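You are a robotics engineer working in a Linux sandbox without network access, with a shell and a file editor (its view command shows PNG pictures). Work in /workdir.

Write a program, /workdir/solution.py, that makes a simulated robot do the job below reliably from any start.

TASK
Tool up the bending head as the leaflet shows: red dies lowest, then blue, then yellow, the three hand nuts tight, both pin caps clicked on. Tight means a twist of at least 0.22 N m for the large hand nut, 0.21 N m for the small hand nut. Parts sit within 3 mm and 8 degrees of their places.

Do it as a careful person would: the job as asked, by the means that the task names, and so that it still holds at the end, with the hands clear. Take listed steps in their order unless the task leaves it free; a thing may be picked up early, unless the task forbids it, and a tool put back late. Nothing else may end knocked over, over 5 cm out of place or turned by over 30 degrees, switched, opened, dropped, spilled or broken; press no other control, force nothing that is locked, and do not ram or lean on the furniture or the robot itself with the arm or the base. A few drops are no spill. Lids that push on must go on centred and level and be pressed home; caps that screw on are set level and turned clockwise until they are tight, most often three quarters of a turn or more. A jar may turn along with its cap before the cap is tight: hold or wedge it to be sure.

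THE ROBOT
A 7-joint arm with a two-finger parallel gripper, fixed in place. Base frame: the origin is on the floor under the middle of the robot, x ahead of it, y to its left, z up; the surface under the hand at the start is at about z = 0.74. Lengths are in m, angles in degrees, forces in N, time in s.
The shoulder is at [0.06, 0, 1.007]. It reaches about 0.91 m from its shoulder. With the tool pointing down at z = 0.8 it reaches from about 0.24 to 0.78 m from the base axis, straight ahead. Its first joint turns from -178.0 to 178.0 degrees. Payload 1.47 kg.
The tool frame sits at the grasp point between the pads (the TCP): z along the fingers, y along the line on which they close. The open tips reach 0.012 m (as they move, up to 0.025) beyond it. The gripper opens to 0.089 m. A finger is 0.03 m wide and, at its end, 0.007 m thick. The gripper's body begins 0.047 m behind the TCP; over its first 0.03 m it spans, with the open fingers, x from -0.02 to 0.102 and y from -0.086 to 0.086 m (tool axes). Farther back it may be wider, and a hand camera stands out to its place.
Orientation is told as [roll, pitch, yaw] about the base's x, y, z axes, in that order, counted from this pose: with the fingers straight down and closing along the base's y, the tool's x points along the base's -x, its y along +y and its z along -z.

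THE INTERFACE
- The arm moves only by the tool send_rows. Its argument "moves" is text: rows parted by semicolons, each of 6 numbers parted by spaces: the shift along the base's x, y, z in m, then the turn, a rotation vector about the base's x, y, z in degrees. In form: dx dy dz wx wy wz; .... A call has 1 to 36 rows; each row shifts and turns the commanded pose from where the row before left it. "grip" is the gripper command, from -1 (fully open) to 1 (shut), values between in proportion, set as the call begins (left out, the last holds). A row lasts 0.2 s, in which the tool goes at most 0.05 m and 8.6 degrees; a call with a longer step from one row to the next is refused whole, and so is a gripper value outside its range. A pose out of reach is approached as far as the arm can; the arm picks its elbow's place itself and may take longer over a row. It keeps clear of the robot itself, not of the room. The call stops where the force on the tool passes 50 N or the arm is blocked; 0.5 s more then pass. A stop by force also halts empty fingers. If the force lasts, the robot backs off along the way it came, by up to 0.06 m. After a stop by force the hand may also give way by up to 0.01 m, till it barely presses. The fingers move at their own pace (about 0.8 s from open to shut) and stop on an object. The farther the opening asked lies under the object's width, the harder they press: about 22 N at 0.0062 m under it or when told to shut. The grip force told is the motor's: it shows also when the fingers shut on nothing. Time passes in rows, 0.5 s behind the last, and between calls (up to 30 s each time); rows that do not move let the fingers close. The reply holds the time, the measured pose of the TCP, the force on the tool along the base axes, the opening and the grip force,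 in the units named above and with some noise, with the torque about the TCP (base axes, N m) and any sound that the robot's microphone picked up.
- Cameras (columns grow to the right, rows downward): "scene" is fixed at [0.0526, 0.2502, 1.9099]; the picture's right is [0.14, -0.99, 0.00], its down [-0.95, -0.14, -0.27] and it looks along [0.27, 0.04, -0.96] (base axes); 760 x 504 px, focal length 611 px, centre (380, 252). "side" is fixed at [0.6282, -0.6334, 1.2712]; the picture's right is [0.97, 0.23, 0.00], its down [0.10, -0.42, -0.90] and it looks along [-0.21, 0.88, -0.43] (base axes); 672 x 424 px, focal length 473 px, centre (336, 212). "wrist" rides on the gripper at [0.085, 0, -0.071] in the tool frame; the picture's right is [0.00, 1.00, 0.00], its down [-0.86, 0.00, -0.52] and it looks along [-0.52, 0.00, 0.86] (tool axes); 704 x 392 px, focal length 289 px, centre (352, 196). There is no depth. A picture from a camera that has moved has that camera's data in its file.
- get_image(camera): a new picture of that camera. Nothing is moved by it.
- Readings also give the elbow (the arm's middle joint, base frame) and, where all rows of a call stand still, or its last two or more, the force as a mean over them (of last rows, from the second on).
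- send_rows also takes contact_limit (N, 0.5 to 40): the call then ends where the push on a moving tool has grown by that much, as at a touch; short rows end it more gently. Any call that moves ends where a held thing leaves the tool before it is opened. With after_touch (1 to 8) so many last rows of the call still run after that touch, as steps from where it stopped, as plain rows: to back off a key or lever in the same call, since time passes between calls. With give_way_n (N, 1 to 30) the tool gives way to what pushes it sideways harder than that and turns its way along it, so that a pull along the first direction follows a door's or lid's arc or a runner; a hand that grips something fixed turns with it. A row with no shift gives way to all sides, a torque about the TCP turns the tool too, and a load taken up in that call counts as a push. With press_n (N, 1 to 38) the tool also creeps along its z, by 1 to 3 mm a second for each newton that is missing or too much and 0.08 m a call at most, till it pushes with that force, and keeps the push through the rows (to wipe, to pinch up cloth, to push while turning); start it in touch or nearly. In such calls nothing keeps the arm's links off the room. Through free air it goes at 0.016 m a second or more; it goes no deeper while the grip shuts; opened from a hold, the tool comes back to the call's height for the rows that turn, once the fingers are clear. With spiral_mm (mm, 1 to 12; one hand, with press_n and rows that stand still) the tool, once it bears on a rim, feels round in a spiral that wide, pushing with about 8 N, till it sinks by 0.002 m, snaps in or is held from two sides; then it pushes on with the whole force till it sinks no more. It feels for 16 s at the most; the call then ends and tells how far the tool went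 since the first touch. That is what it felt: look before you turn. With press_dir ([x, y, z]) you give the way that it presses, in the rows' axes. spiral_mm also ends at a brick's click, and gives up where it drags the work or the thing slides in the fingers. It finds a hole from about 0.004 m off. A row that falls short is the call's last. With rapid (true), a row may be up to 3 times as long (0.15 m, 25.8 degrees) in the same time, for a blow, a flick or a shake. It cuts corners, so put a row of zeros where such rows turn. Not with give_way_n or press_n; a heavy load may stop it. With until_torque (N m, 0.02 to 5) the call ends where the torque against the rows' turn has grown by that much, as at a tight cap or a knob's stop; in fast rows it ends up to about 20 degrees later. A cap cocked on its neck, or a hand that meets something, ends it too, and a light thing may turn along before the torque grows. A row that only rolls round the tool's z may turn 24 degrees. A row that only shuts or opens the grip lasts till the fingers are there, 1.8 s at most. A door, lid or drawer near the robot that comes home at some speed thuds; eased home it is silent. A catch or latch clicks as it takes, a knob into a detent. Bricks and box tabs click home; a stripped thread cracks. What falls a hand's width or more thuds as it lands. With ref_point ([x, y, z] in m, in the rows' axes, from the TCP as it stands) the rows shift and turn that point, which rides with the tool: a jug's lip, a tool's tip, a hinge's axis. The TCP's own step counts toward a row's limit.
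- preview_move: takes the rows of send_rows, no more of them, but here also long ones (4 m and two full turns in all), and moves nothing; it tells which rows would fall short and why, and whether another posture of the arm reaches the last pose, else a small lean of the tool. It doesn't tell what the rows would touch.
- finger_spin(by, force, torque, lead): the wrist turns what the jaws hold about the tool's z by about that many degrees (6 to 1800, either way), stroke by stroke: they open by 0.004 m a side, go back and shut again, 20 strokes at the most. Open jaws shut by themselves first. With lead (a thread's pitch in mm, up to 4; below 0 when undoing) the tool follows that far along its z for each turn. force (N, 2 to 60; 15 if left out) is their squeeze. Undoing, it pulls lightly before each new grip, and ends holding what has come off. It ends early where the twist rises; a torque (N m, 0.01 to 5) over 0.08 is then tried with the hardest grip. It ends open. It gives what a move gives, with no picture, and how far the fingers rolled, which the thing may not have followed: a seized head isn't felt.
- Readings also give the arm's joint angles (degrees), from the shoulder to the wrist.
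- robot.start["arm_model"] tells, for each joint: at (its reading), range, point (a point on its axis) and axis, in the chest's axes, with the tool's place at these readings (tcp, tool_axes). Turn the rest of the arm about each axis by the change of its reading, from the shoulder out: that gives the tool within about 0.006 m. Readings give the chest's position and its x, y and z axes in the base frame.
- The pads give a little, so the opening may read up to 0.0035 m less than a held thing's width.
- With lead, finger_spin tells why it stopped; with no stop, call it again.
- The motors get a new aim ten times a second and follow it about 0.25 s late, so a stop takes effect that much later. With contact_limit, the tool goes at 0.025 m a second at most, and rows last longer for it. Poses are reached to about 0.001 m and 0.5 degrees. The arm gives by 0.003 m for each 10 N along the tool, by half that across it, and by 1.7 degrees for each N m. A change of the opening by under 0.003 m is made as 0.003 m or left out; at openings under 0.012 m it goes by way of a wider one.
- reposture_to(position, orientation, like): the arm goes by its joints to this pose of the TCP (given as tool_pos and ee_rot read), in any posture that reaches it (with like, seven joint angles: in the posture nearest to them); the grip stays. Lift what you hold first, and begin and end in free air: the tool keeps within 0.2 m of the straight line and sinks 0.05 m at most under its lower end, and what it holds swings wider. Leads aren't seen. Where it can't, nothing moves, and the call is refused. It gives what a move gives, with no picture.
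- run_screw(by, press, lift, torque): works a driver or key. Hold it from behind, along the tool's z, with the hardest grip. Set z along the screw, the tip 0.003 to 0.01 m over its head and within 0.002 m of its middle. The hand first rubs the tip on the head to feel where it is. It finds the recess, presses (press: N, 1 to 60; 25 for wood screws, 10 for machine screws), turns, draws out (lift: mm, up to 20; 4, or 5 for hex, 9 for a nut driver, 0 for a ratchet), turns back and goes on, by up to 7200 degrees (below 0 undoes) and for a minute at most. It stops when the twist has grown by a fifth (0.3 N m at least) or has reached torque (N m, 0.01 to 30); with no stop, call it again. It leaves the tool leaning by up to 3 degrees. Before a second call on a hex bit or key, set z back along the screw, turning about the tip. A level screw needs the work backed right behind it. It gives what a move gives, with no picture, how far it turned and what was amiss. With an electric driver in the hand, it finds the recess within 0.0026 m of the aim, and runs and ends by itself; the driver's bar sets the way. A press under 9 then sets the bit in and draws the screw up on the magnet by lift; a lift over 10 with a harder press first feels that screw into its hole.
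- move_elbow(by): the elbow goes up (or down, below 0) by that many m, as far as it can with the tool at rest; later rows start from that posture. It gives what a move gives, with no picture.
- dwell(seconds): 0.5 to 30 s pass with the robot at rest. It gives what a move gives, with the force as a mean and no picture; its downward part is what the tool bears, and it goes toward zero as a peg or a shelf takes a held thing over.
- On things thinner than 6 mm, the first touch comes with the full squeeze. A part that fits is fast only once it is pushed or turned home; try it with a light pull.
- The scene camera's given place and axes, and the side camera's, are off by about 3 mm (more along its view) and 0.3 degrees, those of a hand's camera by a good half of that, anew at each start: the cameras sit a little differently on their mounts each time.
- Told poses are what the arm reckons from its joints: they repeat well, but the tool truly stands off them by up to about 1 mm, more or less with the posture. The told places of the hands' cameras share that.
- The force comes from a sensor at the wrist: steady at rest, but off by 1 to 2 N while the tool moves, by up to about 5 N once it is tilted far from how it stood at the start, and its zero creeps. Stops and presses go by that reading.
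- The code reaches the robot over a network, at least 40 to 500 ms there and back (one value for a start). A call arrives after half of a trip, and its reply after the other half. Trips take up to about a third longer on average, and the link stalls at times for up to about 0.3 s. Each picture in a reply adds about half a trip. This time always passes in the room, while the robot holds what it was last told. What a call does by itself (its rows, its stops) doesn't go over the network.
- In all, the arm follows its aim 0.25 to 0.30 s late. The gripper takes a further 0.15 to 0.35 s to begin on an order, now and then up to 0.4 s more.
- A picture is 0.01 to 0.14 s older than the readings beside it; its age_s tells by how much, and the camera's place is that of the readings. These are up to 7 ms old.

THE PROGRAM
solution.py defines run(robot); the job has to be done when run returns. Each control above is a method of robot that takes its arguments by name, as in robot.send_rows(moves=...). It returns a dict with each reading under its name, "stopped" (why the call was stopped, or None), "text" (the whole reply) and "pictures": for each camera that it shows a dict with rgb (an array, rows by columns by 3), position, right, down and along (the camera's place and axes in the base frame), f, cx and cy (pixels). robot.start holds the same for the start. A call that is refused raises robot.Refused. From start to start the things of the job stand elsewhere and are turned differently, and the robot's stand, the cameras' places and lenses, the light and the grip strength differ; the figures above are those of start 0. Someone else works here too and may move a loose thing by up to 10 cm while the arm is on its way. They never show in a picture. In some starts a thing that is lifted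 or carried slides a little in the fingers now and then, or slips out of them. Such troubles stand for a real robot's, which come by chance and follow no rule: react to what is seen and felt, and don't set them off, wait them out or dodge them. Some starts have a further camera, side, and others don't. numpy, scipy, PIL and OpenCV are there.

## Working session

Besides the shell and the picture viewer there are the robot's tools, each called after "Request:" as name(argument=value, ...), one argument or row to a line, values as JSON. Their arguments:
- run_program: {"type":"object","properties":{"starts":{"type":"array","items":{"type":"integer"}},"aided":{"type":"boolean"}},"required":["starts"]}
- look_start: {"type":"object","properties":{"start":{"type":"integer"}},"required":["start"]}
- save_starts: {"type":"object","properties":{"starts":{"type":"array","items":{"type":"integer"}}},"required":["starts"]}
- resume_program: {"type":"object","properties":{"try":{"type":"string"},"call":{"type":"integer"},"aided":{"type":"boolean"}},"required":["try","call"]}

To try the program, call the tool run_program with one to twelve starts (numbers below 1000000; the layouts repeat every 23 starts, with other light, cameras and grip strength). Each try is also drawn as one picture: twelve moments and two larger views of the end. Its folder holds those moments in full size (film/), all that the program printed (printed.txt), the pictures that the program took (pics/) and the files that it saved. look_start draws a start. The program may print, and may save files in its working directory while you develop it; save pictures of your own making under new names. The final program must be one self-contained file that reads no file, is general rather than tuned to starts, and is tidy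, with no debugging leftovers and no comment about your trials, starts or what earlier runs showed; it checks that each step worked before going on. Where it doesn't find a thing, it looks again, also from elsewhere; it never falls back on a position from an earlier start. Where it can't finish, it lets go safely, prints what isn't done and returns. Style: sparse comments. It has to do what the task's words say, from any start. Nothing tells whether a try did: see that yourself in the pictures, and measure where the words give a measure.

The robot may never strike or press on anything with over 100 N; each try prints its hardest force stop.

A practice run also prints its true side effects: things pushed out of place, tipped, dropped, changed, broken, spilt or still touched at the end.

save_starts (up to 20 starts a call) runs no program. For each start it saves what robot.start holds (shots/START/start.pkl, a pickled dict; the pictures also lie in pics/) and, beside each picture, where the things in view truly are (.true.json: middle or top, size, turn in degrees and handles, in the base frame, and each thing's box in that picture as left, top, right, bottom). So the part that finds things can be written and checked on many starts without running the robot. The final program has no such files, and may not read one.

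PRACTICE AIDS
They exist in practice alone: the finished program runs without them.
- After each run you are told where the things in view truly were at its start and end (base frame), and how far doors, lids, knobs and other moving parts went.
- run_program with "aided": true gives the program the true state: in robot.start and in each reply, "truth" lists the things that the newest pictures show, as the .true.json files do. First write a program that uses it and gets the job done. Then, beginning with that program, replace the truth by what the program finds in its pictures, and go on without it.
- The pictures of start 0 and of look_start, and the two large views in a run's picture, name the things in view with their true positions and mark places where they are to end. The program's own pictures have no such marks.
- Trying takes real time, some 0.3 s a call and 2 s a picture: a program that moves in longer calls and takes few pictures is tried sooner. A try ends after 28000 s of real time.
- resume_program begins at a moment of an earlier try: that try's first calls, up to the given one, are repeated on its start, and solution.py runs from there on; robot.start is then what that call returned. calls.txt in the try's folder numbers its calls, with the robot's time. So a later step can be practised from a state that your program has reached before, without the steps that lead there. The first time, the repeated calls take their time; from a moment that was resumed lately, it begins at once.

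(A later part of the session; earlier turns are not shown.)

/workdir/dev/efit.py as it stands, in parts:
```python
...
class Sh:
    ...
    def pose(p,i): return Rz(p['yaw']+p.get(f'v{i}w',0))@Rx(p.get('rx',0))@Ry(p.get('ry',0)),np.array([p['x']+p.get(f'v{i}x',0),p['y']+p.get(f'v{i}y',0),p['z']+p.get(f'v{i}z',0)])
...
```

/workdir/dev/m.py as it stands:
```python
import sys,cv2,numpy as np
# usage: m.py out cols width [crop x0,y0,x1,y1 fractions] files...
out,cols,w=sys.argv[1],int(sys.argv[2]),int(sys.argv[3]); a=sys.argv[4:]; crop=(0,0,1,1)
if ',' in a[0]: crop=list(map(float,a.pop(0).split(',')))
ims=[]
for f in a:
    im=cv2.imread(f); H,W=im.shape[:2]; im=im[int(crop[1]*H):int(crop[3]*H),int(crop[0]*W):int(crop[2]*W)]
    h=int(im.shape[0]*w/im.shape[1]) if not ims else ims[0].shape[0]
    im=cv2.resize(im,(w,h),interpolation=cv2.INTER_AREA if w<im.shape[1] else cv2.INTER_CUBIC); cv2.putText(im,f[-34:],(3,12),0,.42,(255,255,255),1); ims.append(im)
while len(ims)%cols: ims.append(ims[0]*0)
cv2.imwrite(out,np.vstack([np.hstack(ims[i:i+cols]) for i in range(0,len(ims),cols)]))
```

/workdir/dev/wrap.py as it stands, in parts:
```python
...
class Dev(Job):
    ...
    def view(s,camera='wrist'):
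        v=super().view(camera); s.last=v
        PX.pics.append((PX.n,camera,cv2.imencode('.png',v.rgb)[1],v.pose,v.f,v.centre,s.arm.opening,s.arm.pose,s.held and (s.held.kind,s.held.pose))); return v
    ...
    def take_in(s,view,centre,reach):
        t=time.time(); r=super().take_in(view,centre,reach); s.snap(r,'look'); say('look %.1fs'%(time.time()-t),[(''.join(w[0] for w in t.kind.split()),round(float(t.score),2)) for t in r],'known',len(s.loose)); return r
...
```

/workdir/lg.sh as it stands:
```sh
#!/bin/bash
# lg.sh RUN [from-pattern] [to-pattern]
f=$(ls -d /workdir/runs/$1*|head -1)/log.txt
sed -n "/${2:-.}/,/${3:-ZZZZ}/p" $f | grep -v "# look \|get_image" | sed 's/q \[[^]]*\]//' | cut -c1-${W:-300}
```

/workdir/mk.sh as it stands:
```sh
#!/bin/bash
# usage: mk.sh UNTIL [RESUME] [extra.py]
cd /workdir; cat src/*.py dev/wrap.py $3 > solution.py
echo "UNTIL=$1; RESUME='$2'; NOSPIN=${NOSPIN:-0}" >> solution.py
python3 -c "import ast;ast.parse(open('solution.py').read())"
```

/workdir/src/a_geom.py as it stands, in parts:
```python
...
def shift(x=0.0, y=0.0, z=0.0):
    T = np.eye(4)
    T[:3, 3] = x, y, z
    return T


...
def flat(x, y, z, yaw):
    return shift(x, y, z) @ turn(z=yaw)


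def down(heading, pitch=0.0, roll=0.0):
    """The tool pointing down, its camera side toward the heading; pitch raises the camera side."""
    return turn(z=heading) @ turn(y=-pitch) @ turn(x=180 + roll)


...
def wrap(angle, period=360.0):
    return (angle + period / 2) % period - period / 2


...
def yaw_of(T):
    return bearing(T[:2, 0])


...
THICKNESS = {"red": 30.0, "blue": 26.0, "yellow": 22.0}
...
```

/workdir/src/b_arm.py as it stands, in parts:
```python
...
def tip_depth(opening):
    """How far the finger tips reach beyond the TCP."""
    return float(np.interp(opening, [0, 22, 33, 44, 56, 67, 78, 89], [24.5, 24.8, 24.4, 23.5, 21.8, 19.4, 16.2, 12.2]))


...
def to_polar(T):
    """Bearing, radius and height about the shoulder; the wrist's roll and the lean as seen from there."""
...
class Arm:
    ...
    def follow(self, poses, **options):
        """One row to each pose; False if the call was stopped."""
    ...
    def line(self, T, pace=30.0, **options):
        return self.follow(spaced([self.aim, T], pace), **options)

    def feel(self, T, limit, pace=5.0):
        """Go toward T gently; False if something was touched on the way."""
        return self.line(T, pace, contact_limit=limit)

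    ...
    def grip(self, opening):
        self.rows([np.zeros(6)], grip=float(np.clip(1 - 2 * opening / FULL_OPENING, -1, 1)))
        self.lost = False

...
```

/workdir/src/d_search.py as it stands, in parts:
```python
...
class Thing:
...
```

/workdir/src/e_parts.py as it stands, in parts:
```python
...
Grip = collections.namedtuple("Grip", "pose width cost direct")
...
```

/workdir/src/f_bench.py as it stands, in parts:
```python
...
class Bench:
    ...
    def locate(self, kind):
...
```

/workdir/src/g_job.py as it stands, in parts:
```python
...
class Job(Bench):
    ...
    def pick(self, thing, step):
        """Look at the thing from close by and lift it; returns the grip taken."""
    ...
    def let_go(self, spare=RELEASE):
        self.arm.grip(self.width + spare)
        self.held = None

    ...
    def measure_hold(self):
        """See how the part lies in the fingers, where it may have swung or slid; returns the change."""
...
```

```bash
cd /workdir; for s in 4 5 6 7 8 9 11 12 13 14 15; do echo "== $s"; grep -v "# look\|get_image\|STATE\|# off" runs/019_start$s/log.txt | sed 's/q \[[^]]*\]//; s/; the commanded pose is now the measured one//' | awk '/# grip/{g=$0} /pick 1 \{.grip.: 1.0\}/{print substr(g,1,110); n=4} n>0{print substr($0,1,170); n--}' | grep -A4 "# grip .* bend" | grep -v "^--" | head -${N:-22}; done 2>&1 | cut -c1-175 | head -150
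```

```text
== 4
   # grip red bend die [-121.  125.   15.] (array([ -7., 662., 763.,   3.,  -0.,  -0.]), 50.0, False, 68) 0.1s
38 92.9 pick 1 {'grip': 1.0} [-124.   117.6   23. ] F [0.5, 0.4, 0.1] M [-0.07, -0.03, 0.03] w 56.0 21.2  
39 94.2 line 2  [-123.2  116.5   35. ] F [-0.2, 0.1, -5.0] M [-0.02, 0.05, 0.0] w 56.0 22.4  
40 96.5 travel 13  [-143.1  117.7   82.3] F [-0.1, -0.1, -0.1] M [0.02, -0.02, 0.0] w 0.0 17.8  ['stopped in row 5: the held thing left the tool']
   # RECOVER the move was stopped: stopped in row 5: the held thing left the tool
   # grip red bend die [-118.  124.   15.] (array([ -7., 662., 763.,   9.,  -0.,  -0.]), 50.0, False, 68) 0.6s
51 115.7 pick 1 {'grip': 1.0} [-123.   118.4   22.9] F [-0.1, -0.1, 0.8] M [0.08, 0.04, -0.03] w 56.0 21.9  
52 116.9 line 2  [-123.   117.3   34.9] F [-0.4, -0.1, -4.6] M [0.01, 0.03, 0.0] w 56.0 22.0  
53 119.4 travel 13  [-154.6  118.    85.9] F [-0.7, 0.6, 2.9] M [0.03, 0.02, -0.01] w 0.0 11.3  ['stopped in row 6: the held thing left the tool']
   # RECOVER the move was stopped: stopped in row 6: the held thing left the tool
== 5
   # grip red bend die [-222.  -65.   15.] (array([  9., 434., 763., 123.,   0.,  -0.]), 0.0, True, 68) 0.3s
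39 86.1 pick 1 {'grip': 1.0} [-218.9  -61.9   23.8] F [1.3, 0.5, 0.2] M [-0.13, 0.09, 0.03] w 56.1 27.6  
40 87.1 line 2  [-219.4  -62.2   38.4] F [0.6, 0.1, -5.2] M [-0.04, 0.07, 0.0] w 56.1 27.0  
41 95.2 travel 36  [ -0.8   4.1 183.4] F [0.4, 0.4, -4.9] M [-0.1, 0.1, 0.02] w 56.1 26.6  
42 95.9 travel 1  [ -0.7   4.1 183.6] F [0.4, 0.4, -4.9] M [-0.09, 0.1, 0.01] w 56.1 26.4  
   # grip blue bend die [-225. -168.   13.] (array([  14.,  332.,  763., -113.,    0.,    0.]), 0.0, True, 68)
67 143.6 pick 1 {'grip': 1.0} [-229.2 -167.2   22.7] F [0.9, 0.5, 0.3] M [-0.06, 0.15, -0.02] w 56.1 26.7  
68 144.6 line 2  [-229.2 -167.6   37.5] F [0.0, 0.2, -4.5] M [-0.01, 0.06, 0.0] w 56.1 26.6  
69 150.2 travel 24  [  0.4   4.9 182. ] F [2.3, -0.4, -3.6] M [-0.09, 0.02, 0.01] w 56.1 26.7  
   # hold blue bend die change(tool) [ 4.03 -0.06  1.86] [ 2.95 16.26  0.78] 0.26
== 6
   # grip red bend die [-296.  195.   15.] (array([ 67., 753., 767.,  29.,   8., -14.]), 66.0, False, 68) 0.5s
38 88.8 pick 1 {'grip': 1.0} [-290.1  190.4   27.1] F [0.0, 0.2, 0.1] M [-0.14, 0.03, -0.03] w 55.6 28.2  
39 90.1 line 2  [-289.9  190.8   41.9] F [0.3, 0.2, -4.6] M [-0.1, 0.0, 0.01] w 55.6 27.9  
40 93.8 travel 13  [-312.8  -16.5   87.2] F [-0.1, 0.4, -5.5] M [-0.05, -0.05, 0.01] w 55.6 27.8  
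41 94.9 line 2  [-314.1  -16.9   40.9] F [-0.4, 0.7, -4.6] M [-0.09, -0.13, 0.02] w 55.6 27.7  
   # grip red bend die [-321.  -20.   15.] (array([ 77., 578., 764.,  79.,  -0.,  -0.]), 0.0, True, 68) 0.2s
50 110.5 pick 1 {'grip': 1.0} [-317.   -18.1   22.4] F [-0.1, 0.9, 0.1] M [-0.04, 0.0, -0.02] w 56.0 27.5  
51 111.7 line 2  [-317.2  -17.7   37.8] F [0.6, 0.6, -5.0] M [-0.08, 0.05, 0.0] w 56.0 28.0  
52 118.4 travel 29  [ -0.1   4.3 181.2] F [-0.4, 0.4, -5.2] M [-0.09, -0.05, 0.0] w 56.0 28.2  
   # hold red bend die change(tool) [-0.22 -0.07 -0.38] [0.   0.   0.07] 0.99
   # grip blue bend die [-214.  -47.   13.] (array([ 69., 502., 764.,  58.,  -0.,  -0.]), 0.0, True, 68) 0.2s
65 143.8 pick 1 {'grip': 1.0} [-210.2  -46.1   21.7] F [0.0, 0.4, 0.1] M [0.02, -0.04, 0.02] w 56.0 27.4  
66 145.0 line 2  [-209.9  -47.1   36.9] F [0.0, 0.0, -5.4] M [-0.01, -0.04, -0.01] w 56.0 27.9  
67 150.7 travel 24  [  0.2   5.5 180. ] F [-0.1, -0.2, -5.0] M [0.01, -0.01, 0.0] w 56.0 27.6  
   # hold blue bend die change(tool) [-0.28 -0.07 -0.12] [ 0.   -0.    0.03] 1.00
   # grip blue bend die [-200.  -19.   13.] (array([ 67., 521., 764., -23.,  -0.,   0.]), 0.0, True, 68) 0.2s
93 203.5 pick 1 {'grip': 1.0} [-200.1  -22.6   23.3] F [-0.2, -0.4, 0.5] M [0.05, 0.01, -0.04] w 56.0 28.0  
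94 204.8 line 2  [-199.5  -22.6   38.1] F [-0.1, 0.3, -5.7] M [-0.07, -0.01, -0.01] w 56.0 27.5  
95 208.5 travel 14  [ -0.3   5.1 183.2] F [-0.4, 0.2, -5.0] M [-0.05, -0.05, 0.0] w 56.0 28.0  
   # hold blue bend die change(tool) [-0.31  0.01 -0.48] [-0.05 -2.67 -0.05] 0.99
   # grip blue bend die [-204.  -34.   13.] (array([ 67., 507., 764.,   7.,  -0.,  -0.]), 0.0, True, 68) 0.0s
121 262.8 pick 1 {'grip': 1.0} [-201.1  -37.3   22.9] F [0.1, 0.3, 0.2] M [-0.11, -0.02, -0.01] w 56.0 28.0  
== 7
   # grip red bend die [-198. -102.   15.] (array([ 25., 477., 763., -33.,  -0.,   0.]), 0.0, True, 68) 0.2s
38 83.3 pick 1 {'grip': 1.0} [-198.9 -106.5   22.4] F [-1.0, -1.1, 2.2] M [-0.09, 0.05, 0.01] w 56.1 26.0  
39 84.4 line 2  [-198.8 -106.1   37.8] F [-0.2, 0.0, -3.3] M [0.01, 0.02, -0.01] w 56.1 25.9  
40 88.0 travel 14  [-15.5   8.8 198.1] F [0.5, 0.2, 4.1] M [0.36, -0.04, -0.03] w 9.3 2.1  ['stopped in row 13: the held thing left the tool']
   # RECOVER the move was stopped: stopped in row 13: the held thing left the tool
== 8
   # grip red bend die [  4. 127.  15.] (array([ 44., 638., 763.,  22.,  -0.,  -0.]), 0.0, False, 68) 0.1s
38 84.6 pick 1 {'grip': 1.0} [  1.5 130.3  22.9] F [1.1, -0.6, 0.0] M [-0.01, 0.05, 0.04] w 56.0 21.7  
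39 85.8 line 2  [  2.2 129.7  34.9] F [-0.1, -0.2, -5.5] M [0.07, 0.0, 0.0] w 56.0 21.9  
40 89.4 travel 12  [-203.2  122.9   82.1] F [-0.2, -0.3, -5.3] M [0.07, 0.0, -0.01] w 56.0 22.1  
41 90.5 line 2  [-203.7  122.3   35.7] F [-0.4, -0.4, -5.0] M [0.08, -0.03, 0.0] w 56.0 21.9  
   # grip red bend die [-201.  121.   15.] (array([  62.,  662.,  763., -146.,    0.,    0.]), 0.0, True, 68) 
50 110.8 pick 1 {'grip': 1.0} [-204.9  123.8   22.6] F [0.1, -0.3, 0.2] M [0.03, 0.01, 0.0] w 56.0 21.8  
51 112.1 line 2  [-204.7  123.    36.4] F [-0.5, -0.3, -5.4] M [0.05, -0.03, -0.01] w 56.0 21.7  
52 118.4 travel 26  [ -0.3   4.  181.1] F [0.0, -0.3, -5.2] M [0.0, 0.01, -0.01] w 56.0 21.8  
   # hold red bend die change(tool) [ 0.82 -0.63 -0.64] [-0.    0.   -0.03] 0.98
   # grip blue bend die [-281. -145.   13.] (array([ 82., 452., 763.,  54.,  -0.,  -0.]), 0.0, True, 68) 0.1s
65 143.3 pick 1 {'grip': 1.0} [-276.4 -144.4   22.5] F [0.0, 0.5, 0.2] M [0.08, 0.02, -0.01] w 56.0 21.6  
66 144.4 line 2  [-276.8 -145.    37. ] F [0.1, -1.0, -3.3] M [0.08, -0.01, 0.01] w 56.0 21.3  
67 148.4 travel 18  [-27.9  -1.  189.1] F [-0.4, -0.4, -0.2] M [0.06, -0.04, 0.0] w 0.0 17.2  ['stopped in row 14: the held thing left the tool']
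   # RECOVER the move was stopped: stopped in row 14: the held thing left the tool
== 9
   # grip red bend die [-311. -145.   15.] (array([ 90., 579., 763., -97.,   0.,   0.]), 0.0, True, 68) 0.2s
41 103.6 pick 1 {'grip': 1.0} [-314.1 -147.9   23.6] F [0.1, -1.2, 0.8] M [0.07, 0.03, -0.02] w 55.9 27.6  
42 105.2 line 2  [-314.2 -147.8   38.5] F [0.2, -0.5, -4.0] M [0.02, -0.01, -0.03] w 55.9 28.1  
43 109.3 travel 18  [-33.4  -1.9 183. ] F [0.4, 0.0, -0.1] M [-0.01, 0.07, 0.01] w 0.0 22.5  ['stopped in row 14: the held thing left the tool']
   # RECOVER the move was stopped: stopped in row 14: the held thing left the tool
== 11
   # grip red bend die [-192.  -64.   15.] (array([ 46., 539., 763., -39.,  -0.,   0.]), 0.0, True, 68) 0.1s
39 81.1 pick 1 {'grip': 1.0} [-190.9  -68.6   22.8] F [-0.8, -0.9, 1.0] M [-0.11, 0.01, 0.02] w 56.0 25.3  
40 82.1 line 2  [-191.2  -68.5   38. ] F [-0.1, 0.3, -5.4] M [-0.06, 0.02, 0.0] w 56.0 24.6  
41 85.7 travel 14  [ -0.4   4.3 182.5] F [-0.1, 0.1, -5.2] M [-0.03, 0.02, 0.0] w 56.0 24.7  
   # hold red bend die change(tool) [-0.23  0.33  0.1 ] [-0.    0.   -0.11] 0.99
   # grip blue bend die [-439. -183.   13.] (array([ 68., 696., 763.,   3.,  -0.,  -0.]), 50.0, False, 68) 0.2
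63 123.5 pick 1 {'grip': 1.0} [-445.4 -176.6   23.3] F [0.4, -0.1, 0.2] M [0.04, 0.11, -0.05] w 56.0 25.2  
64 124.8 line 2  [-445.7 -176.9   37.4] F [0.3, 0.1, -5.2] M [0.03, 0.02, -0.01] w 56.0 25.3  
65 127.5 travel 9  [-402.9 -151.8   82.6] F [0.0, 0.1, -5.2] M [0.01, -0.04, 0.0] w 56.0 24.6  
66 128.4 line 2  [-403.1 -151.5   36.8] F [0.0, 0.1, -4.4] M [0.01, -0.05, 0.0] w 56.0 24.6  
   # grip blue bend die [-401. -159.   13.] (array([ 65., 666., 763., 131.,   0.,  -0.]), 0.0, True, 68) 0.1s
75 145.4 pick 1 {'grip': 1.0} [-401.7 -155.6   22.4] F [-0.2, 0.9, -0.1] M [-0.01, -0.06, 0.02] w 56.0 24.7  
76 146.3 line 2  [-402.  -155.5   37.5] F [-0.2, -0.1, -4.9] M [0.03, -0.04, 0.0] w 56.0 25.1  
77 154.5 travel 36  [-104.    -0.9  163.1] F [0.1, 0.0, -5.2] M [-0.04, 0.02, 0.0] w 56.0 25.3  
78 158.0 travel 15  [  0.4   4.6 180.9] F [0.1, 0.1, -5.2] M [-0.04, 0.05, 0.0] w 56.0 24.7  
   # grip blue bend die [ 81. 159.  13.] (array([ 11., 610., 763.,  79.,  -0.,  -0.]), 0.0, True, 68) 0.3s
93 181.1 pick 1 {'grip': 1.0} [ 86.4 158.8  23. ] F [0.9, 0.3, -0.4] M [-0.03, 0.1, -0.02] w 56.0 25.2  
94 182.1 line 2  [ 86.  158.2  37.9] F [0.0, 0.3, -4.5] M [-0.07, 0.0, 0.0] w 56.0 25.3  
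95 187.3 travel 21  [ -0.1   3.  182.1] F [-0.2, 0.0, -5.1] M [-0.03, 0.02, 0.0] w 56.0 24.8  
   # hold blue bend die change(tool) [2.75 0.73 4.74] [-1.23 14.74  0.37] 0.21
   # grip blue bend die [ 76. 162.  13.] (array([ 11., 612., 763.,  46.,  -0.,  -0.]), 0.0, True, 68) 0.1s
108 206.0 pick 1 {'grip': 1.0} [ 79.9 159.6  22.9] F [-0.2, 0.1, -0.2] M [0.0, -0.1, 0.04] w 56.0 24.8  
== 12
   # grip red bend die [-297.   37.   15.] (array([ 77., 645., 763.,   5.,  -0.,  -0.]), 0.0, False, 68) 0.1s
38 84.4 pick 1 {'grip': 1.0} [-299.9   40.1   22.5] F [0.2, 0.2, 0.0] M [0.07, -0.05, 0.0] w 56.1 27.7  
39 85.5 line 2  [-300.1   39.6   37.3] F [0.0, -0.3, -4.6] M [0.07, 0.02, -0.01] w 56.1 28.2  
40 88.4 travel 10  [-264.    21.2   81.6] F [0.1, -0.5, -5.1] M [0.08, 0.04, -0.01] w 56.1 28.0  
41 89.5 line 2  [-264.    21.9   35.6] F [0.3, -0.5, -4.8] M [0.11, 0.07, 0.0] w 56.1 27.7  
   # grip red bend die [-261.   20.   15.] (array([  75.,  612.,  763., -143.,    0.,    0.]), 0.0, True, 68) 
50 108.9 pick 1 {'grip': 1.0} [-265.1   22.1   23.1] F [0.0, -0.3, 2.2] M [0.09, -0.07, 0.04] w 56.1 27.5  
51 109.9 line 2  [-265.6   21.5   37.3] F [0.2, -0.4, -4.6] M [0.07, 0.07, -0.01] w 56.1 28.5  
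52 116.0 travel 25  [ -0.    3.4 182.4] F [0.0, -0.9, -5.2] M [0.05, 0.03, 0.01] w 56.1 27.9  
   # hold red bend die change(tool) [ 0.1  -0.33 -0.47] [-0.   -0.   -0.06] 0.99
   # grip blue bend die [ -12. -148.   13.] (array([ 53., 364., 763.,  92.,   0.,  -0.]), 0.0, True, 63) 0.4s
74 155.7 pick 1 {'grip': 1.0} [  -7.9 -147.4   22.2] F [-0.4, -1.2, 0.5] M [0.1, -0.05, 0.0] w 56.1 28.0  
75 156.8 line 2  [  -7.5 -147.9   37.5] F [0.2, -0.3, -5.0] M [0.05, 0.01, 0.0] w 56.1 27.4  
76 162.1 travel 21  [ -0.6   3.5 181.2] F [0.2, -0.5, -4.7] M [0.02, 0.06, -0.01] w 56.1 28.2  
   # hold blue bend die change(tool) [-1.71 -0.01  2.59] [ -0.36 -23.8    0.53] 0.65
   # grip blue bend die [-201.  -81.   13.] (array([ 75., 487., 763., -30.,  -0.,   0.]), 0.0, True, 68) 0.0s
91 184.2 pick 1 {'grip': 1.0} [-200.   -85.3   22.8] F [0.5, 0.5, 0.2] M [0.0, 0.0, 0.02] w 56.1 28.0  
92 185.2 line 2  [-200.1  -85.5   38.2] F [0.2, -0.8, -5.1] M [0.08, 0.05, 0.0] w 56.1 28.3  
93 188.9 travel 14  [  0.6   4.1 182.3] F [0.2, -0.6, -4.8] M [0.05, 0.05, -0.01] w 56.1 27.7  
   # hold blue bend die change(tool) [ 0.28 -0.28 -0.29] [-0.   -0.   -0.02] 0.99
   # grip yellow bend die [-165.   54.   11.] (array([ 66., 602., 759.,  42.,  -0.,  -0.]), 50.0, False, 84) 0
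116 230.2 pick 1 {'grip': 1.0} [-169.4   56.2   19.4] F [-0.6, -2.6, 3.4] M [0.11, -0.11, -0.06] w 72.0 27.7  
== 13
   # grip red bend die [ 29. 144.  15.] (array([ 25., 688., 764.,  14.,  -0.,  -0.]), 0.0, True, 68) 0.1s
38 84.2 pick 1 {'grip': 1.0} [ 29.  139.3  22.2] F [-0.6, -0.3, 1.0] M [0.04, 0.03, 0.01] w 55.9 26.2  
39 85.4 line 2  [ 28.8 139.3  37.8] F [-0.4, -0.4, -3.6] M [0.02, 0.0, 0.01] w 55.9 26.2  
40 87.5 travel 11  [ 20.2  91.8 165.6] F [-0.2, -0.3, -0.3] M [0.03, -0.02, 0.0] w 0.0 14.1  ['stopped in row 5: the held thing left the tool']
   # RECOVER the move was stopped: stopped in row 5: the held thing left the tool
== 14
   # grip red bend die [-72. 134.  15.] (array([ 16., 596., 763.,  47.,  -0.,  -0.]), 0.0, True, 63) 0.3s
38 87.1 pick 1 {'grip': 1.0} [-67.9 132.3  24.4] F [-1.1, 0.3, 2.8] M [0.03, -0.04, 0.0] w 0.0 20.4  
39 89.0 pick 1 {'grip': -0.42} [-68.2 131.9  23.2] F [-0.4, -0.1, 0.0] M [0.02, -0.07, 0.02] w 63.6 0.1  
40 90.2 line 3  [-67.3 132.1  93.7] F [-0.9, -0.2, 0.0] M [0.05, -0.15, 0.0] w 63.6 0.1  
   # RECOVER the red bend die was not gripped
   # grip red bend die [-152.  148.   15.] (array([ 23., 637., 763.,  45.,  -0.,  -0.]), 0.0, True, 68) 0.1s
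50 103.8 pick 1 {'grip': 1.0} [-148.7  146.9   23.5] F [0.1, -0.1, 1.8] M [0.15, 0.01, -0.03] w 56.0 27.6  
51 105.0 line 2  [-148.4  146.6   36.9] F [-0.3, -0.2, -5.1] M [0.0, -0.06, 0.01] w 56.0 27.9  
52 108.7 travel 14  [  0.2   4.8 182.7] F [-0.2, -0.2, -5.3] M [0.02, -0.01, 0.01] w 56.0 27.7  
   # hold red bend die change(tool) [ 0.1  -0.27 -0.22] [0.   0.   0.05] 0.98
   # grip blue bend die [-287. -184.   13.] (array([ 57., 463., 763., -79.,  -0.,   0.]), 0.0, True, 68) 0.1s
76 153.9 pick 1 {'grip': 1.0} [-287.5 -188.    23. ] F [-0.2, 0.4, 0.1] M [-0.01, -0.15, 0.01] w 56.0 27.9  
77 155.0 line 2  [-287.7 -188.4   37.8] F [-0.7, -0.2, -4.8] M [0.03, -0.08, 0.0] w 56.0 27.7  
78 157.6 travel 20  [-183.2  -78.1  112.8] F [-0.4, -0.6, -0.2] M [0.08, -0.07, 0.0] w 0.0 17.8  ['stopped in row 9: the held thing left the tool']
   # RECOVER the move was stopped: stopped in row 9: the held thing left the tool
   # grip blue bend die [-269. -166.   13.] (array([ 54., 464., 763.,  18.,  -0.,  -0.]), 0.0, False, 68) 0.1s
89 175.9 pick 1 {'grip': 1.0} [-272.7 -164.9   22.8] F [-0.3, 0.0, 0.0] M [0.0, -0.12, 0.05] w 56.0 27.6  
90 177.0 line 2  [-272.3 -165.3   38.2] F [-0.5, -0.5, -4.1] M [0.06, -0.09, 0.0] w 56.0 27.9  
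91 179.9 travel 10  [-264.  -161.2   82.5] F [-0.4, -0.4, -4.9] M [0.1, -0.05, 0.0] w 56.0 27.7  
92 181.0 line 2  [-264.8 -160.7   38.7] F [-0.5, 1.0, 0.2] M [-0.03, -0.03, -0.01] w 56.0 28.0  
   # grip blue bend die [-260. -160.   13.] (array([  53.,  459.,  763., -131.,    0.,    0.]), 0.0, True, 68)
101 200.2 pick 1 {'grip': 1.0} [-264.4 -161.2   23.3] F [0.1, 0.2, 0.2] M [0.05, 0.01, -0.01] w 56.0 27.8  
== 15
   # grip red bend die [-196.  -14.   15.] (array([ 71., 544., 763., -21.,  -0.,   0.]), 0.0, True, 68) 0.1s
```

```bash
cd /workdir && for d in runs/015_start* runs/019_start*; do echo "== $d"; awk '/# grip/{g=$3" "$4" "$5} /pick 1 \{.grip.: 1.0\}/{t0=$2; n++} /left the tool/&&!/RECOVER/{print "  lift",n,g,"dt",$2-t0,$3,$4,$5,$6,$7,$8} /# hold/{split($0,a,"["); split(a[3],b," "); if (b[2]>2||b[2]<-2||b[1]>2||b[1]<-2) print "  lift",n,$0}' $d/log.txt | cut -c1-140; done
```

```text
== runs/015_start1
  lift 1 red bend die dt 3.3 travel 21 [-210.3 57.5 105.6] F
  lift 3    # hold blue bend die change(tool) [-0.74  0.34 -0.49] [-0.1  -2.09  0.12] 0.99
  lift 5 yellow bend die dt 2.3 line 2 [-200.2 56.7 46.5] F
  lift 5 yellow bend die dt 3.6 travel 19 [-200.4 57.3 54.9] F
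== runs/015_start2
== runs/015_start3
== runs/015_start4
  lift 1 red bend die dt 3.7 travel 13 [-94.7 100.1 175.9] F
  lift 2 red bend die dt 2.3 travel 17 [-104.7 137.5 61.5] F
  lift 3    # hold red bend die change(tool) [-2.6  -0.12 -1.12] [-1.13 -5.3   3.49] 0.31
  lift 4    # hold red bend die change(tool) [-2.39  0.14 -0.9 ] [-1.22 -4.97  3.61] 0.32
  lift 5    # hold red bend die change(tool) [-1.18 -0.52 -1.88] [-0.02 -4.87 -0.2 ] 0.26
  lift 6    # hold red bend die change(tool) [-2.33  0.3  -1.68] [-1.82 -5.62  3.76] 0.31
== runs/019_start10
  lift 4    # hold yellow bend die change(tool) [-0.07 -0.75 -0.22] [  0.07 -13.17   0.59] 0.99
  lift 4    # hold yellow bend die change(tool) [-1.55 -0.02 -0.11] [  0.05 -15.36   0.23] 0.97
== runs/019_start11
  lift 3    # hold blue bend die change(tool) [-1.53  0.71 -0.01] [  0.07 -25.67   0.33] 0.96
  lift 3    # hold blue bend die change(tool) [-0.32 -0.1   0.41] [ -0.19 -11.88  -0.14] 0.98
  lift 4    # hold blue bend die change(tool) [2.75 0.73 4.74] [-1.23 14.74  0.37] 0.21
  lift 9 red clamp die dt 2.4 travel 36 [-357.3 -66.4 97.8] F
  lift 23 small hand nut dt 1.7 travel 12 [220.7 -98.9 60.8] F
== runs/019_start12
  lift 3    # hold blue bend die change(tool) [-1.71 -0.01  2.59] [ -0.36 -23.8    0.53] 0.65
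  lift 3    # hold blue bend die change(tool) [-0.67 -0.43 -3.08] [ 0.52 -4.84  0.23] 0.94
  lift 6    # hold yellow bend die change(tool) [-0.47 -0.66  0.03] [  0.17 -19.28   0.35] 0.98
== runs/019_start13
  lift 1 red bend die dt 3.3 travel 11 [ 20.2 91.8 165.6]
== runs/019_start14
  lift 3 blue bend die dt 3.7 travel 20 [-183.2 -78.1 112.8] F
  lift 5    # hold blue bend die change(tool) [-0.52 -0.07  4.91] [ -1.71 -24.83   3.23] 0.32
  lift 10 red clamp die dt 2.9 travel 16 [-200.4 110.4 133.5] F
  lift 19 yellow pressure die dt 3.3 travel 27 [159.8 -33.5 99.7] F
== runs/019_start15
  lift 2 red bend die dt 4.4 travel 16 [-71.6 -2.7 196.7] F
== runs/019_start4
  lift 1 red bend die dt 3.6 travel 13 [-143.1 117.7 82.3] F
  lift 2 red bend die dt 3.7 travel 13 [-154.6 118. 85.9] F
== runs/019_start5
  lift 2    # hold blue bend die change(tool) [ 4.03 -0.06  1.86] [ 2.95 16.26  0.78] 0.26
== runs/019_start6
  lift 3    # hold blue bend die change(tool) [-2.48  0.09 10.59] [-0.11 -8.45  0.77] 0.24
  lift 4    # hold blue bend die change(tool) [-0.31  0.01 -0.48] [-0.05 -2.67 -0.05] 0.99
  lift 4    # hold blue bend die change(tool) [-2.19  1.2   4.68] [ -4.51 -30.27   1.3 ] 0.34
  lift 7    # hold yellow bend die change(tool) [-1.12  0.34  2.96] [ -0.72 -25.02   0.02] 0.65
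  lift 7    # hold yellow bend die change(tool) [-0.44 -0.5  -3.06] [ 1.07 -4.39  0.57] 0.99
== runs/019_start7
  lift 1 red bend die dt 4.7 travel 14 [-15.5 8.8 198.1] F
== runs/019_start8
  lift 3 blue bend die dt 5.1 travel 18 [-27.9 -1. 189.1] F
== runs/019_start9
  lift 1 red bend die dt 5.7 travel 18 [-33.4 -1.9 183. ]
```

```bash
cd /workdir && ls runs/019_start6/*hold_*bend* runs/019_start12/*hold_*bend* | head -12; python3 dev/m.py tmp/a.png 3 600 0.25,0.25,0.75,1 $(ls runs/019_start6/*hold_*bend* | head -9); W=200 ./lg.sh 019_start6 "STATE 1 " "STATE 2 " | head -32
```

```text
runs/019_start12/0053_hold_red_bend_die.jpg
runs/019_start12/0077_hold_blue_bend_die.jpg
runs/019_start12/0079_hold_blue_bend_die.jpg
runs/019_start12/0094_hold_blue_bend_die.jpg
runs/019_start12/0131_hold_yellow_bend_die.jpg
runs/019_start12/0133_hold_yellow_bend_die.jpg
runs/019_start6/0053_hold_red_bend_die.jpg
runs/019_start6/0068_hold_blue_bend_die.jpg
runs/019_start6/0081_hold_blue_bend_die.jpg
runs/019_start6/0096_hold_blue_bend_die.jpg
runs/019_start6/0109_hold_blue_bend_die.jpg
runs/019_start6/0124_hold_blue_bend_die.jpg
   # STATE 1 call 59
   # grip blue bend die [-214.  -47.   13.] (array([ 69., 502., 764.,  59.,  -0.,  -0.]), 0.0, True, 68) 0.4s
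60 131.6 pick 1 {'grip': -0.53} [ -0.3 -41.2 214.3] F [-0.2, 0.1, 0.1] M [-0.02, -0.03, 0.0] w 67.6 0.1  
61 136.8 travel 22  [-210.6  -47.8   92.3] F [-0.3, 0.0, 0.0] M [0.01, -0.06, 0.0] w 67.6 0.1  
   # off [ 0.73 -0.5   0.96  0.02  0.14 -0.13]
   # grip blue bend die [-214.  -47.   13.] (array([ 69., 502., 764.,  58.,  -0.,  -0.]), 0.0, True, 68) 0.2s
63 139.4 line 2  [-211.   -46.8   59.7] F [-0.2, 0.0, -0.2] M [0.04, -0.03, 0.0] w 67.6 0.0  
64 141.7 line 8 {'contact_limit': 6.0} [-210.4  -46.7   22.1] F [-0.3, 0.2, -0.1] M [-0.02, -0.05, 0.0] w 67.6 0.0  
65 143.8 pick 1 {'grip': 1.0} [-210.2  -46.1   21.7] F [0.0, 0.4, 0.1] M [0.02, -0.04, 0.02] w 56.0 27.4  
66 145.0 line 2  [-209.9  -47.1   36.9] F [0.0, 0.0, -5.4] M [-0.01, -0.04, -0.01] w 56.0 27.9  
67 150.7 travel 24  [  0.2   5.5 180. ] F [-0.1, -0.2, -5.0] M [0.01, -0.01, 0.0] w 56.0 27.6  
   # off [-0.71 -0.43  1.7   0.14 -0.14 -0.02]
   # hold blue bend die change(tool) [-0.28 -0.07 -0.12] [ 0.   -0.    0.03] 1.00
69 152.0 line 1  [  0.2   6.  170.4] F [-0.1, -0.1, -5.0] M [-0.01, -0.01, 0.0] w 56.0 28.0  
70 154.5 lower 20 {'contact_limit': 5.0} [ -0.3   5.2 152.3] F [-0.4, 0.1, -4.8] M [-0.04, -0.05, 0.0] w 56.0 27.9  ['stopped in row 9 touch']
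71 159.4 lower 21  [ -0.1   5.5 152.4] F [-0.5, -0.4, -0.2] M [-0.06, -0.08, 0.0] w 56.0 28.3  
72 160.9 lower 13 {'contact_limit': 5.0} [ -0.1   5.6 149.4] F [2.4, 2.6, -8.0] M [0.07, -0.17, -0.01] w 56.0 27.7  ['stopped in row 4 touch']
73 165.8 lower 21  [ -0.    5.5 151.8] F [-0.8, -0.2, -1.0] M [-0.03, -0.01, 0.0] w 56.0 27.7  
74 167.0 lower 11 {'contact_limit': 5.0} [ -0.1   5.4 149.3] F [1.4, 2.0, -7.0] M [0.03, -0.1, -0.01] w 56.0 27.4  ['stopped in row 2 touch']
75 171.9 lower 21  [ -0.1   6.  153.5] F [-0.7, 0.0, -0.7] M [-0.02, 0.01, 0.0] w 56.0 27.8  
76 173.1 lower 11 {'contact_limit': 5.0} [ -0.1   5.7 152.1] F [1.1, 1.7, -6.5] M [0.0, -0.04, -0.01] w 56.0 27.6  ['stopped in row 2 touch']
77 178.0 lower 21  [ -0.1   6.7 157.3] F [2.1, 1.8, -1.2] M [-0.03, -0.08, 0.0] w 56.0 27.9  
78 179.5 lower 13 {'contact_limit': 5.0} [ -0.1   6.7 157.3] F [1.1, 1.1, -2.0] M [-0.01, -0.12, -0.01] w 56.0 27.8  ['stopped in row 4 touch']
   # lower blue bend die end [ 0.08  5.02 91.62] short 8 False calls 9
79 181.0 line 4  [ -0.9   5.1 187.9] F [0.0, 0.0, -5.1] M [-0.03, 0.01, -0.01] w 56.0 27.8  
80 182.6 travel 4  [ -0.4   6.  188.4] F [-0.3, -0.2, -5.0] M [-0.01, -0.03, -0.01] w 56.0 28.6  
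   # off [-0.36 -0.98 -6.82  0.14 -0.14  0.01]
   # hold blue bend die change(tool) [-2.48  0.09 10.59] [-0.11 -8.45  0.77] 0.24
   # RECOVER the blue bend die has shifted in the hand
   # STATE r81 call 81
83 187.2 travel 13  [-199.7  -25.5   93.6] F [0.0, -0.2, -4.8] M [-0.03, 0.03, 0.0] w 56.0 27.8  
84 188.3 line 2  [-200.7  -25.2   49.1] F [-0.1, 0.5, -2.6] M [0.08, -0.03, -0.01] w 56.0 28.1  
```

View /workdir/tmp/a.png

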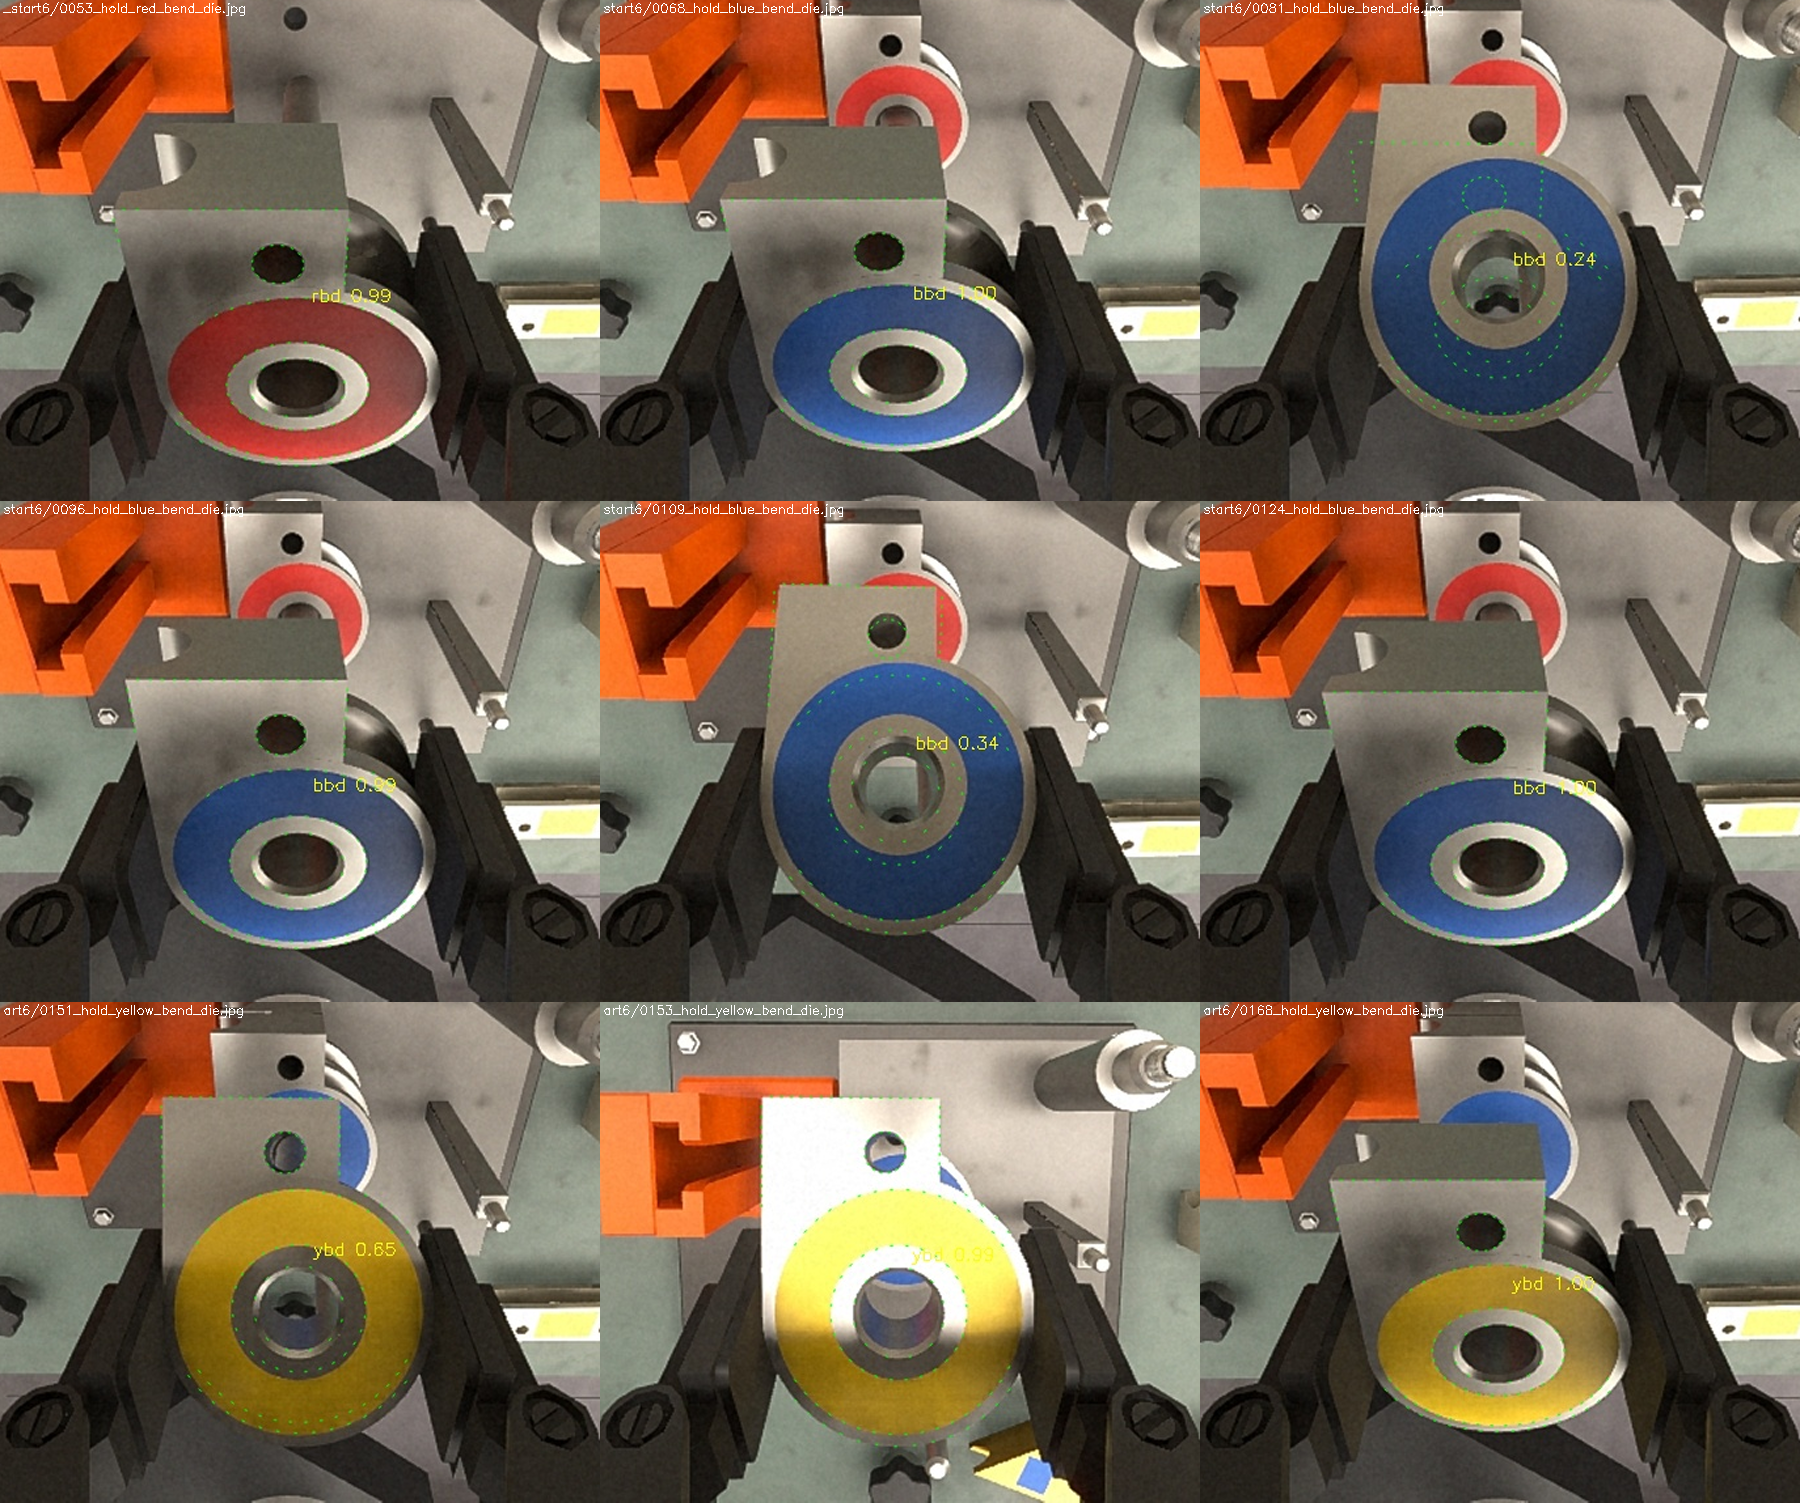

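```bash
cd /workdir && grep "STATE 0" runs/019_start6/log.txt; cat > tmp/x1.py <<'E'
def extra(j):
    a=j.arm; g0=a.grip
    for kind in ('blue bend die',):
      h=THICKNESS[kind.split()[0]]
      for (x,y),heading,w,depth in [((-4,8),0,72,12),((-4,8),0,72,17),((-4,8),0,72,h-1.5)]*3+[((0,4),90,56,10),((0,4),90,56,15),((0,4),90,56,20)]*2:
        def choose(thing,step):
            c=[Grip(flat(x,y,h-depth,hh)@down(0)@shift(z=-tip_depth(w)),w,0,True) for hh in (heading,heading+180)]
            return min(c,key=lambda g:abs(wrap(to_polar(thing.pose@g.pose)[3]))),w+12
        j.choose_grip=choose
        a.grip=lambda o:g0(o if o else w-4.5)
        try:
            j.pick(j.locate(kind),None); T=a.aim; f=a.force[2]; gf=a.reply['grasp_force']
            a.follow([shift(z=10)@T]*2+[shift(z=40)@T,shift(z=10)@T]*3+[shift(30,0,10)@T,shift(0,30,10)@T]*3+[shift(z=10)@T]*4); c=j.measure_hold()
            print(heading,depth,'F',f,gf,'change',c.round(1),'%.2f'%j.held.score)
            th=Thing(kind,T@j.held.pose); th.pose=flat(*th.pose[:2,3],j.table,yaw_of(th.pose))
            a.feel(shift(z=-16)@T,4,2.5); j.let_go(10); a.line(shift(z=50)@a.aim); j.loose.append(th)
        except Setback as e:
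            print(heading,depth,'LOST',e); j.held=None; a.grip(80);a.line(shift(z=50)@a.aim); j.take_in(j.view(),a.aim[:3,3],200)
E
./mk.sh 0 /workdir/runs/019_start6/state_0.pkl tmp/x1.py
```

```text
   # STATE 0 call 32
```

Request:
resume_program(
  try="019_start6",
  call=32,
)

```text
start 6: the program ran to its end; ended at 391 s after 180 calls; force stops 0; side effects: none; picture: runs/020_start6/film.png
truly, at the start (base frame, m): large bend die middle [0.352, 0.7, 0.755], turned 6.0 degrees; medium bend die middle [0.24, 0.471, 0.753], turned 37.0 degrees; small bend die middle [0.341, 0.564, 0.751], turned 147.0 degrees; large clamp die middle [0.45, 0.525, 0.755], turned 84.0 degrees; medium clamp die middle [0.268, 0.642, 0.753], turned -100.0 degrees; small clamp die middle [0.145, 0.656, 0.751], turned 5.0 degrees; large wiper die middle [0.602, -0.108, 0.755], turned -44.0 degrees; medium wiper die middle [0.368, 0.185, 0.753], turned -67.0 degrees; small wiper die middle [0.729, 0.14, 0.751], turned 39.0 degrees; large pressure die middle [0.517, 0.03, 0.755], turned -35.0 degrees; medium pressure die middle [0.556, 0.197, 0.753], turned -45.0 degrees; small pressure die middle [0.43, 0.104, 0.751], turned -44.0 degrees; drive pin middle [0.117, 0.49, 0.799], turned 18.0 degrees; tie bar middle [0.718, 0.278, 0.748], turned -152.0 degrees; small hand nut middle [0.597, 0.369, 0.754], turned -141.0 degrees; large hand nut middle [0.165, 0.379, 0.754], turned -160.0 degrees
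truly, at the end (base frame, m): large bend die middle [0.352, 0.7, 0.755], turned 6.0 degrees; medium bend die middle [0.256, 0.467, 0.753], turned 55.0 degrees; small bend die middle [0.341, 0.564, 0.751], turned 147.0 degrees; large clamp die middle [0.45, 0.525, 0.755], turned 84.0 degrees; medium clamp die middle [0.268, 0.642, 0.753], turned -100.0 degrees; small clamp die middle [0.145, 0.656, 0.751], turned 5.0 degrees; large wiper die middle [0.602, -0.108, 0.755], turned -44.0 degrees; medium wiper die middle [0.368, 0.185, 0.753], turned -67.0 degrees; small wiper die middle [0.729, 0.14, 0.751], turned 39.0 degrees; large pressure die middle [0.517, 0.03, 0.755], turned -35.0 degrees; medium pressure die middle [0.556, 0.197, 0.753], turned -45.0 degrees; small pressure die middle [0.43, 0.104, 0.751], turned -44.0 degrees; drive pin middle [0.117, 0.49, 0.799], turned 18.0 degrees; tie bar middle [0.718, 0.278, 0.748], turned -152.0 degrees; small hand nut middle [0.597, 0.369, 0.754], turned -141.0 degrees; large hand nut middle [0.165, 0.379, 0.754], turned -160.0 degrees
0 12 F -5.0 16.9 change [ 0.4 -0.   0.3 -0.   0.  -0.2] 1.00
0 17 F -4.5 16.6 change [-0.5 -0.4 -0.5 -0.   0.  -0.7] 1.00
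0 24.5 F -4.4 16.9 change [-0.4 -0.5  0.  -0.  -0.  -0.4] 1.00
0 12 F -4.6 16.5 change [ 1.3  0.1  0.1  1.3 -2.8  0. ] 1.00
0 17 F -5.4 16.3 change [-0.2 -0.2 -0.9 -0.   0.  -1.5] 0.99
0 24.5 F -4.7 16.5 change [ 0.1 -0.4 -0.2 -0.  -0.  -0.2] 0.99
0 12 F -5.2 16.2 change [ 0.2 -0.1  0.  -0.  -0.  -0.3] 1.00
0 17 F -5.3 16.7 change [ 0.4 -0.3 -0.4 -0.   0.  -0.9] 1.00
0 24.5 F -5.5 17.0 change [-0.1 -0.5 -0.1 -0.   0.  -0.3] 1.00
90 10 F -5.1 16.7 change [  8.2 -10.4   3.2 -28.3 -23.8  -1. ] 0.99
90 15 F -4.6 16.8 change [  7.7  -9.6   3.6 -27.9 -25.2  -0.9] 1.00
90 20 F -5.3 16.6 change [  7.9  -8.4   2.4 -22.6 -23.1  -0.6] 0.93
90 10 F -4.4 17.0 change [ 10.2  -9.1   3.9 -23.6 -28.3  -0.8] 0.98
90 15 F -5.5 17.2 change [ 10.   -7.8   3.7 -20.6 -28.   -0.3] 0.97
90 20 F -5.1 16.8 change [-1.1  0.   1.1 -0.   0.  -0.2] 0.95
fitted 0
calls 212 real 313 s
```

```bash
cd /workdir && ls runs/019_start7/ | tail -22 | tr '\n' ' '; ls runs/019_start7/film; python3 dev/m.py tmp/a.png 3 620 $(for s in 4 5 7 8 9 13 15; do ls runs/019_start$s/*_rec.jpg | head -$([ $s = 4 -o $s = 5 ] && echo 2 || ([ $s = 15 ] && echo 3 || echo 1)) | tail -1; done) $(ls runs/019_start12/*_rec.jpg | tail -1) $(ls runs/019_start12/*_look.jpg | tail -2 | head -1)
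```

```text
0105_look.jpg 0107_look.jpg 0109_look.jpg 0111_look.jpg 0113_look.jpg 0114_look.jpg 0114_rec.jpg calls.txt film film.png log.txt pics pics.pkl printed.txt solution.py state_0.pkl state_r100.pkl state_r114.pkl state_r40.pkl state_r58.pkl state_r72.pkl state_r86.pkl 00_0s.png
01_19s.png
02_44s.png
03_70s.png
04_90s.png
05_116s.png
06_134s.png
07_165s.png
08_188s.png
09_216s.png
10_260s.png
11_292s.png
```

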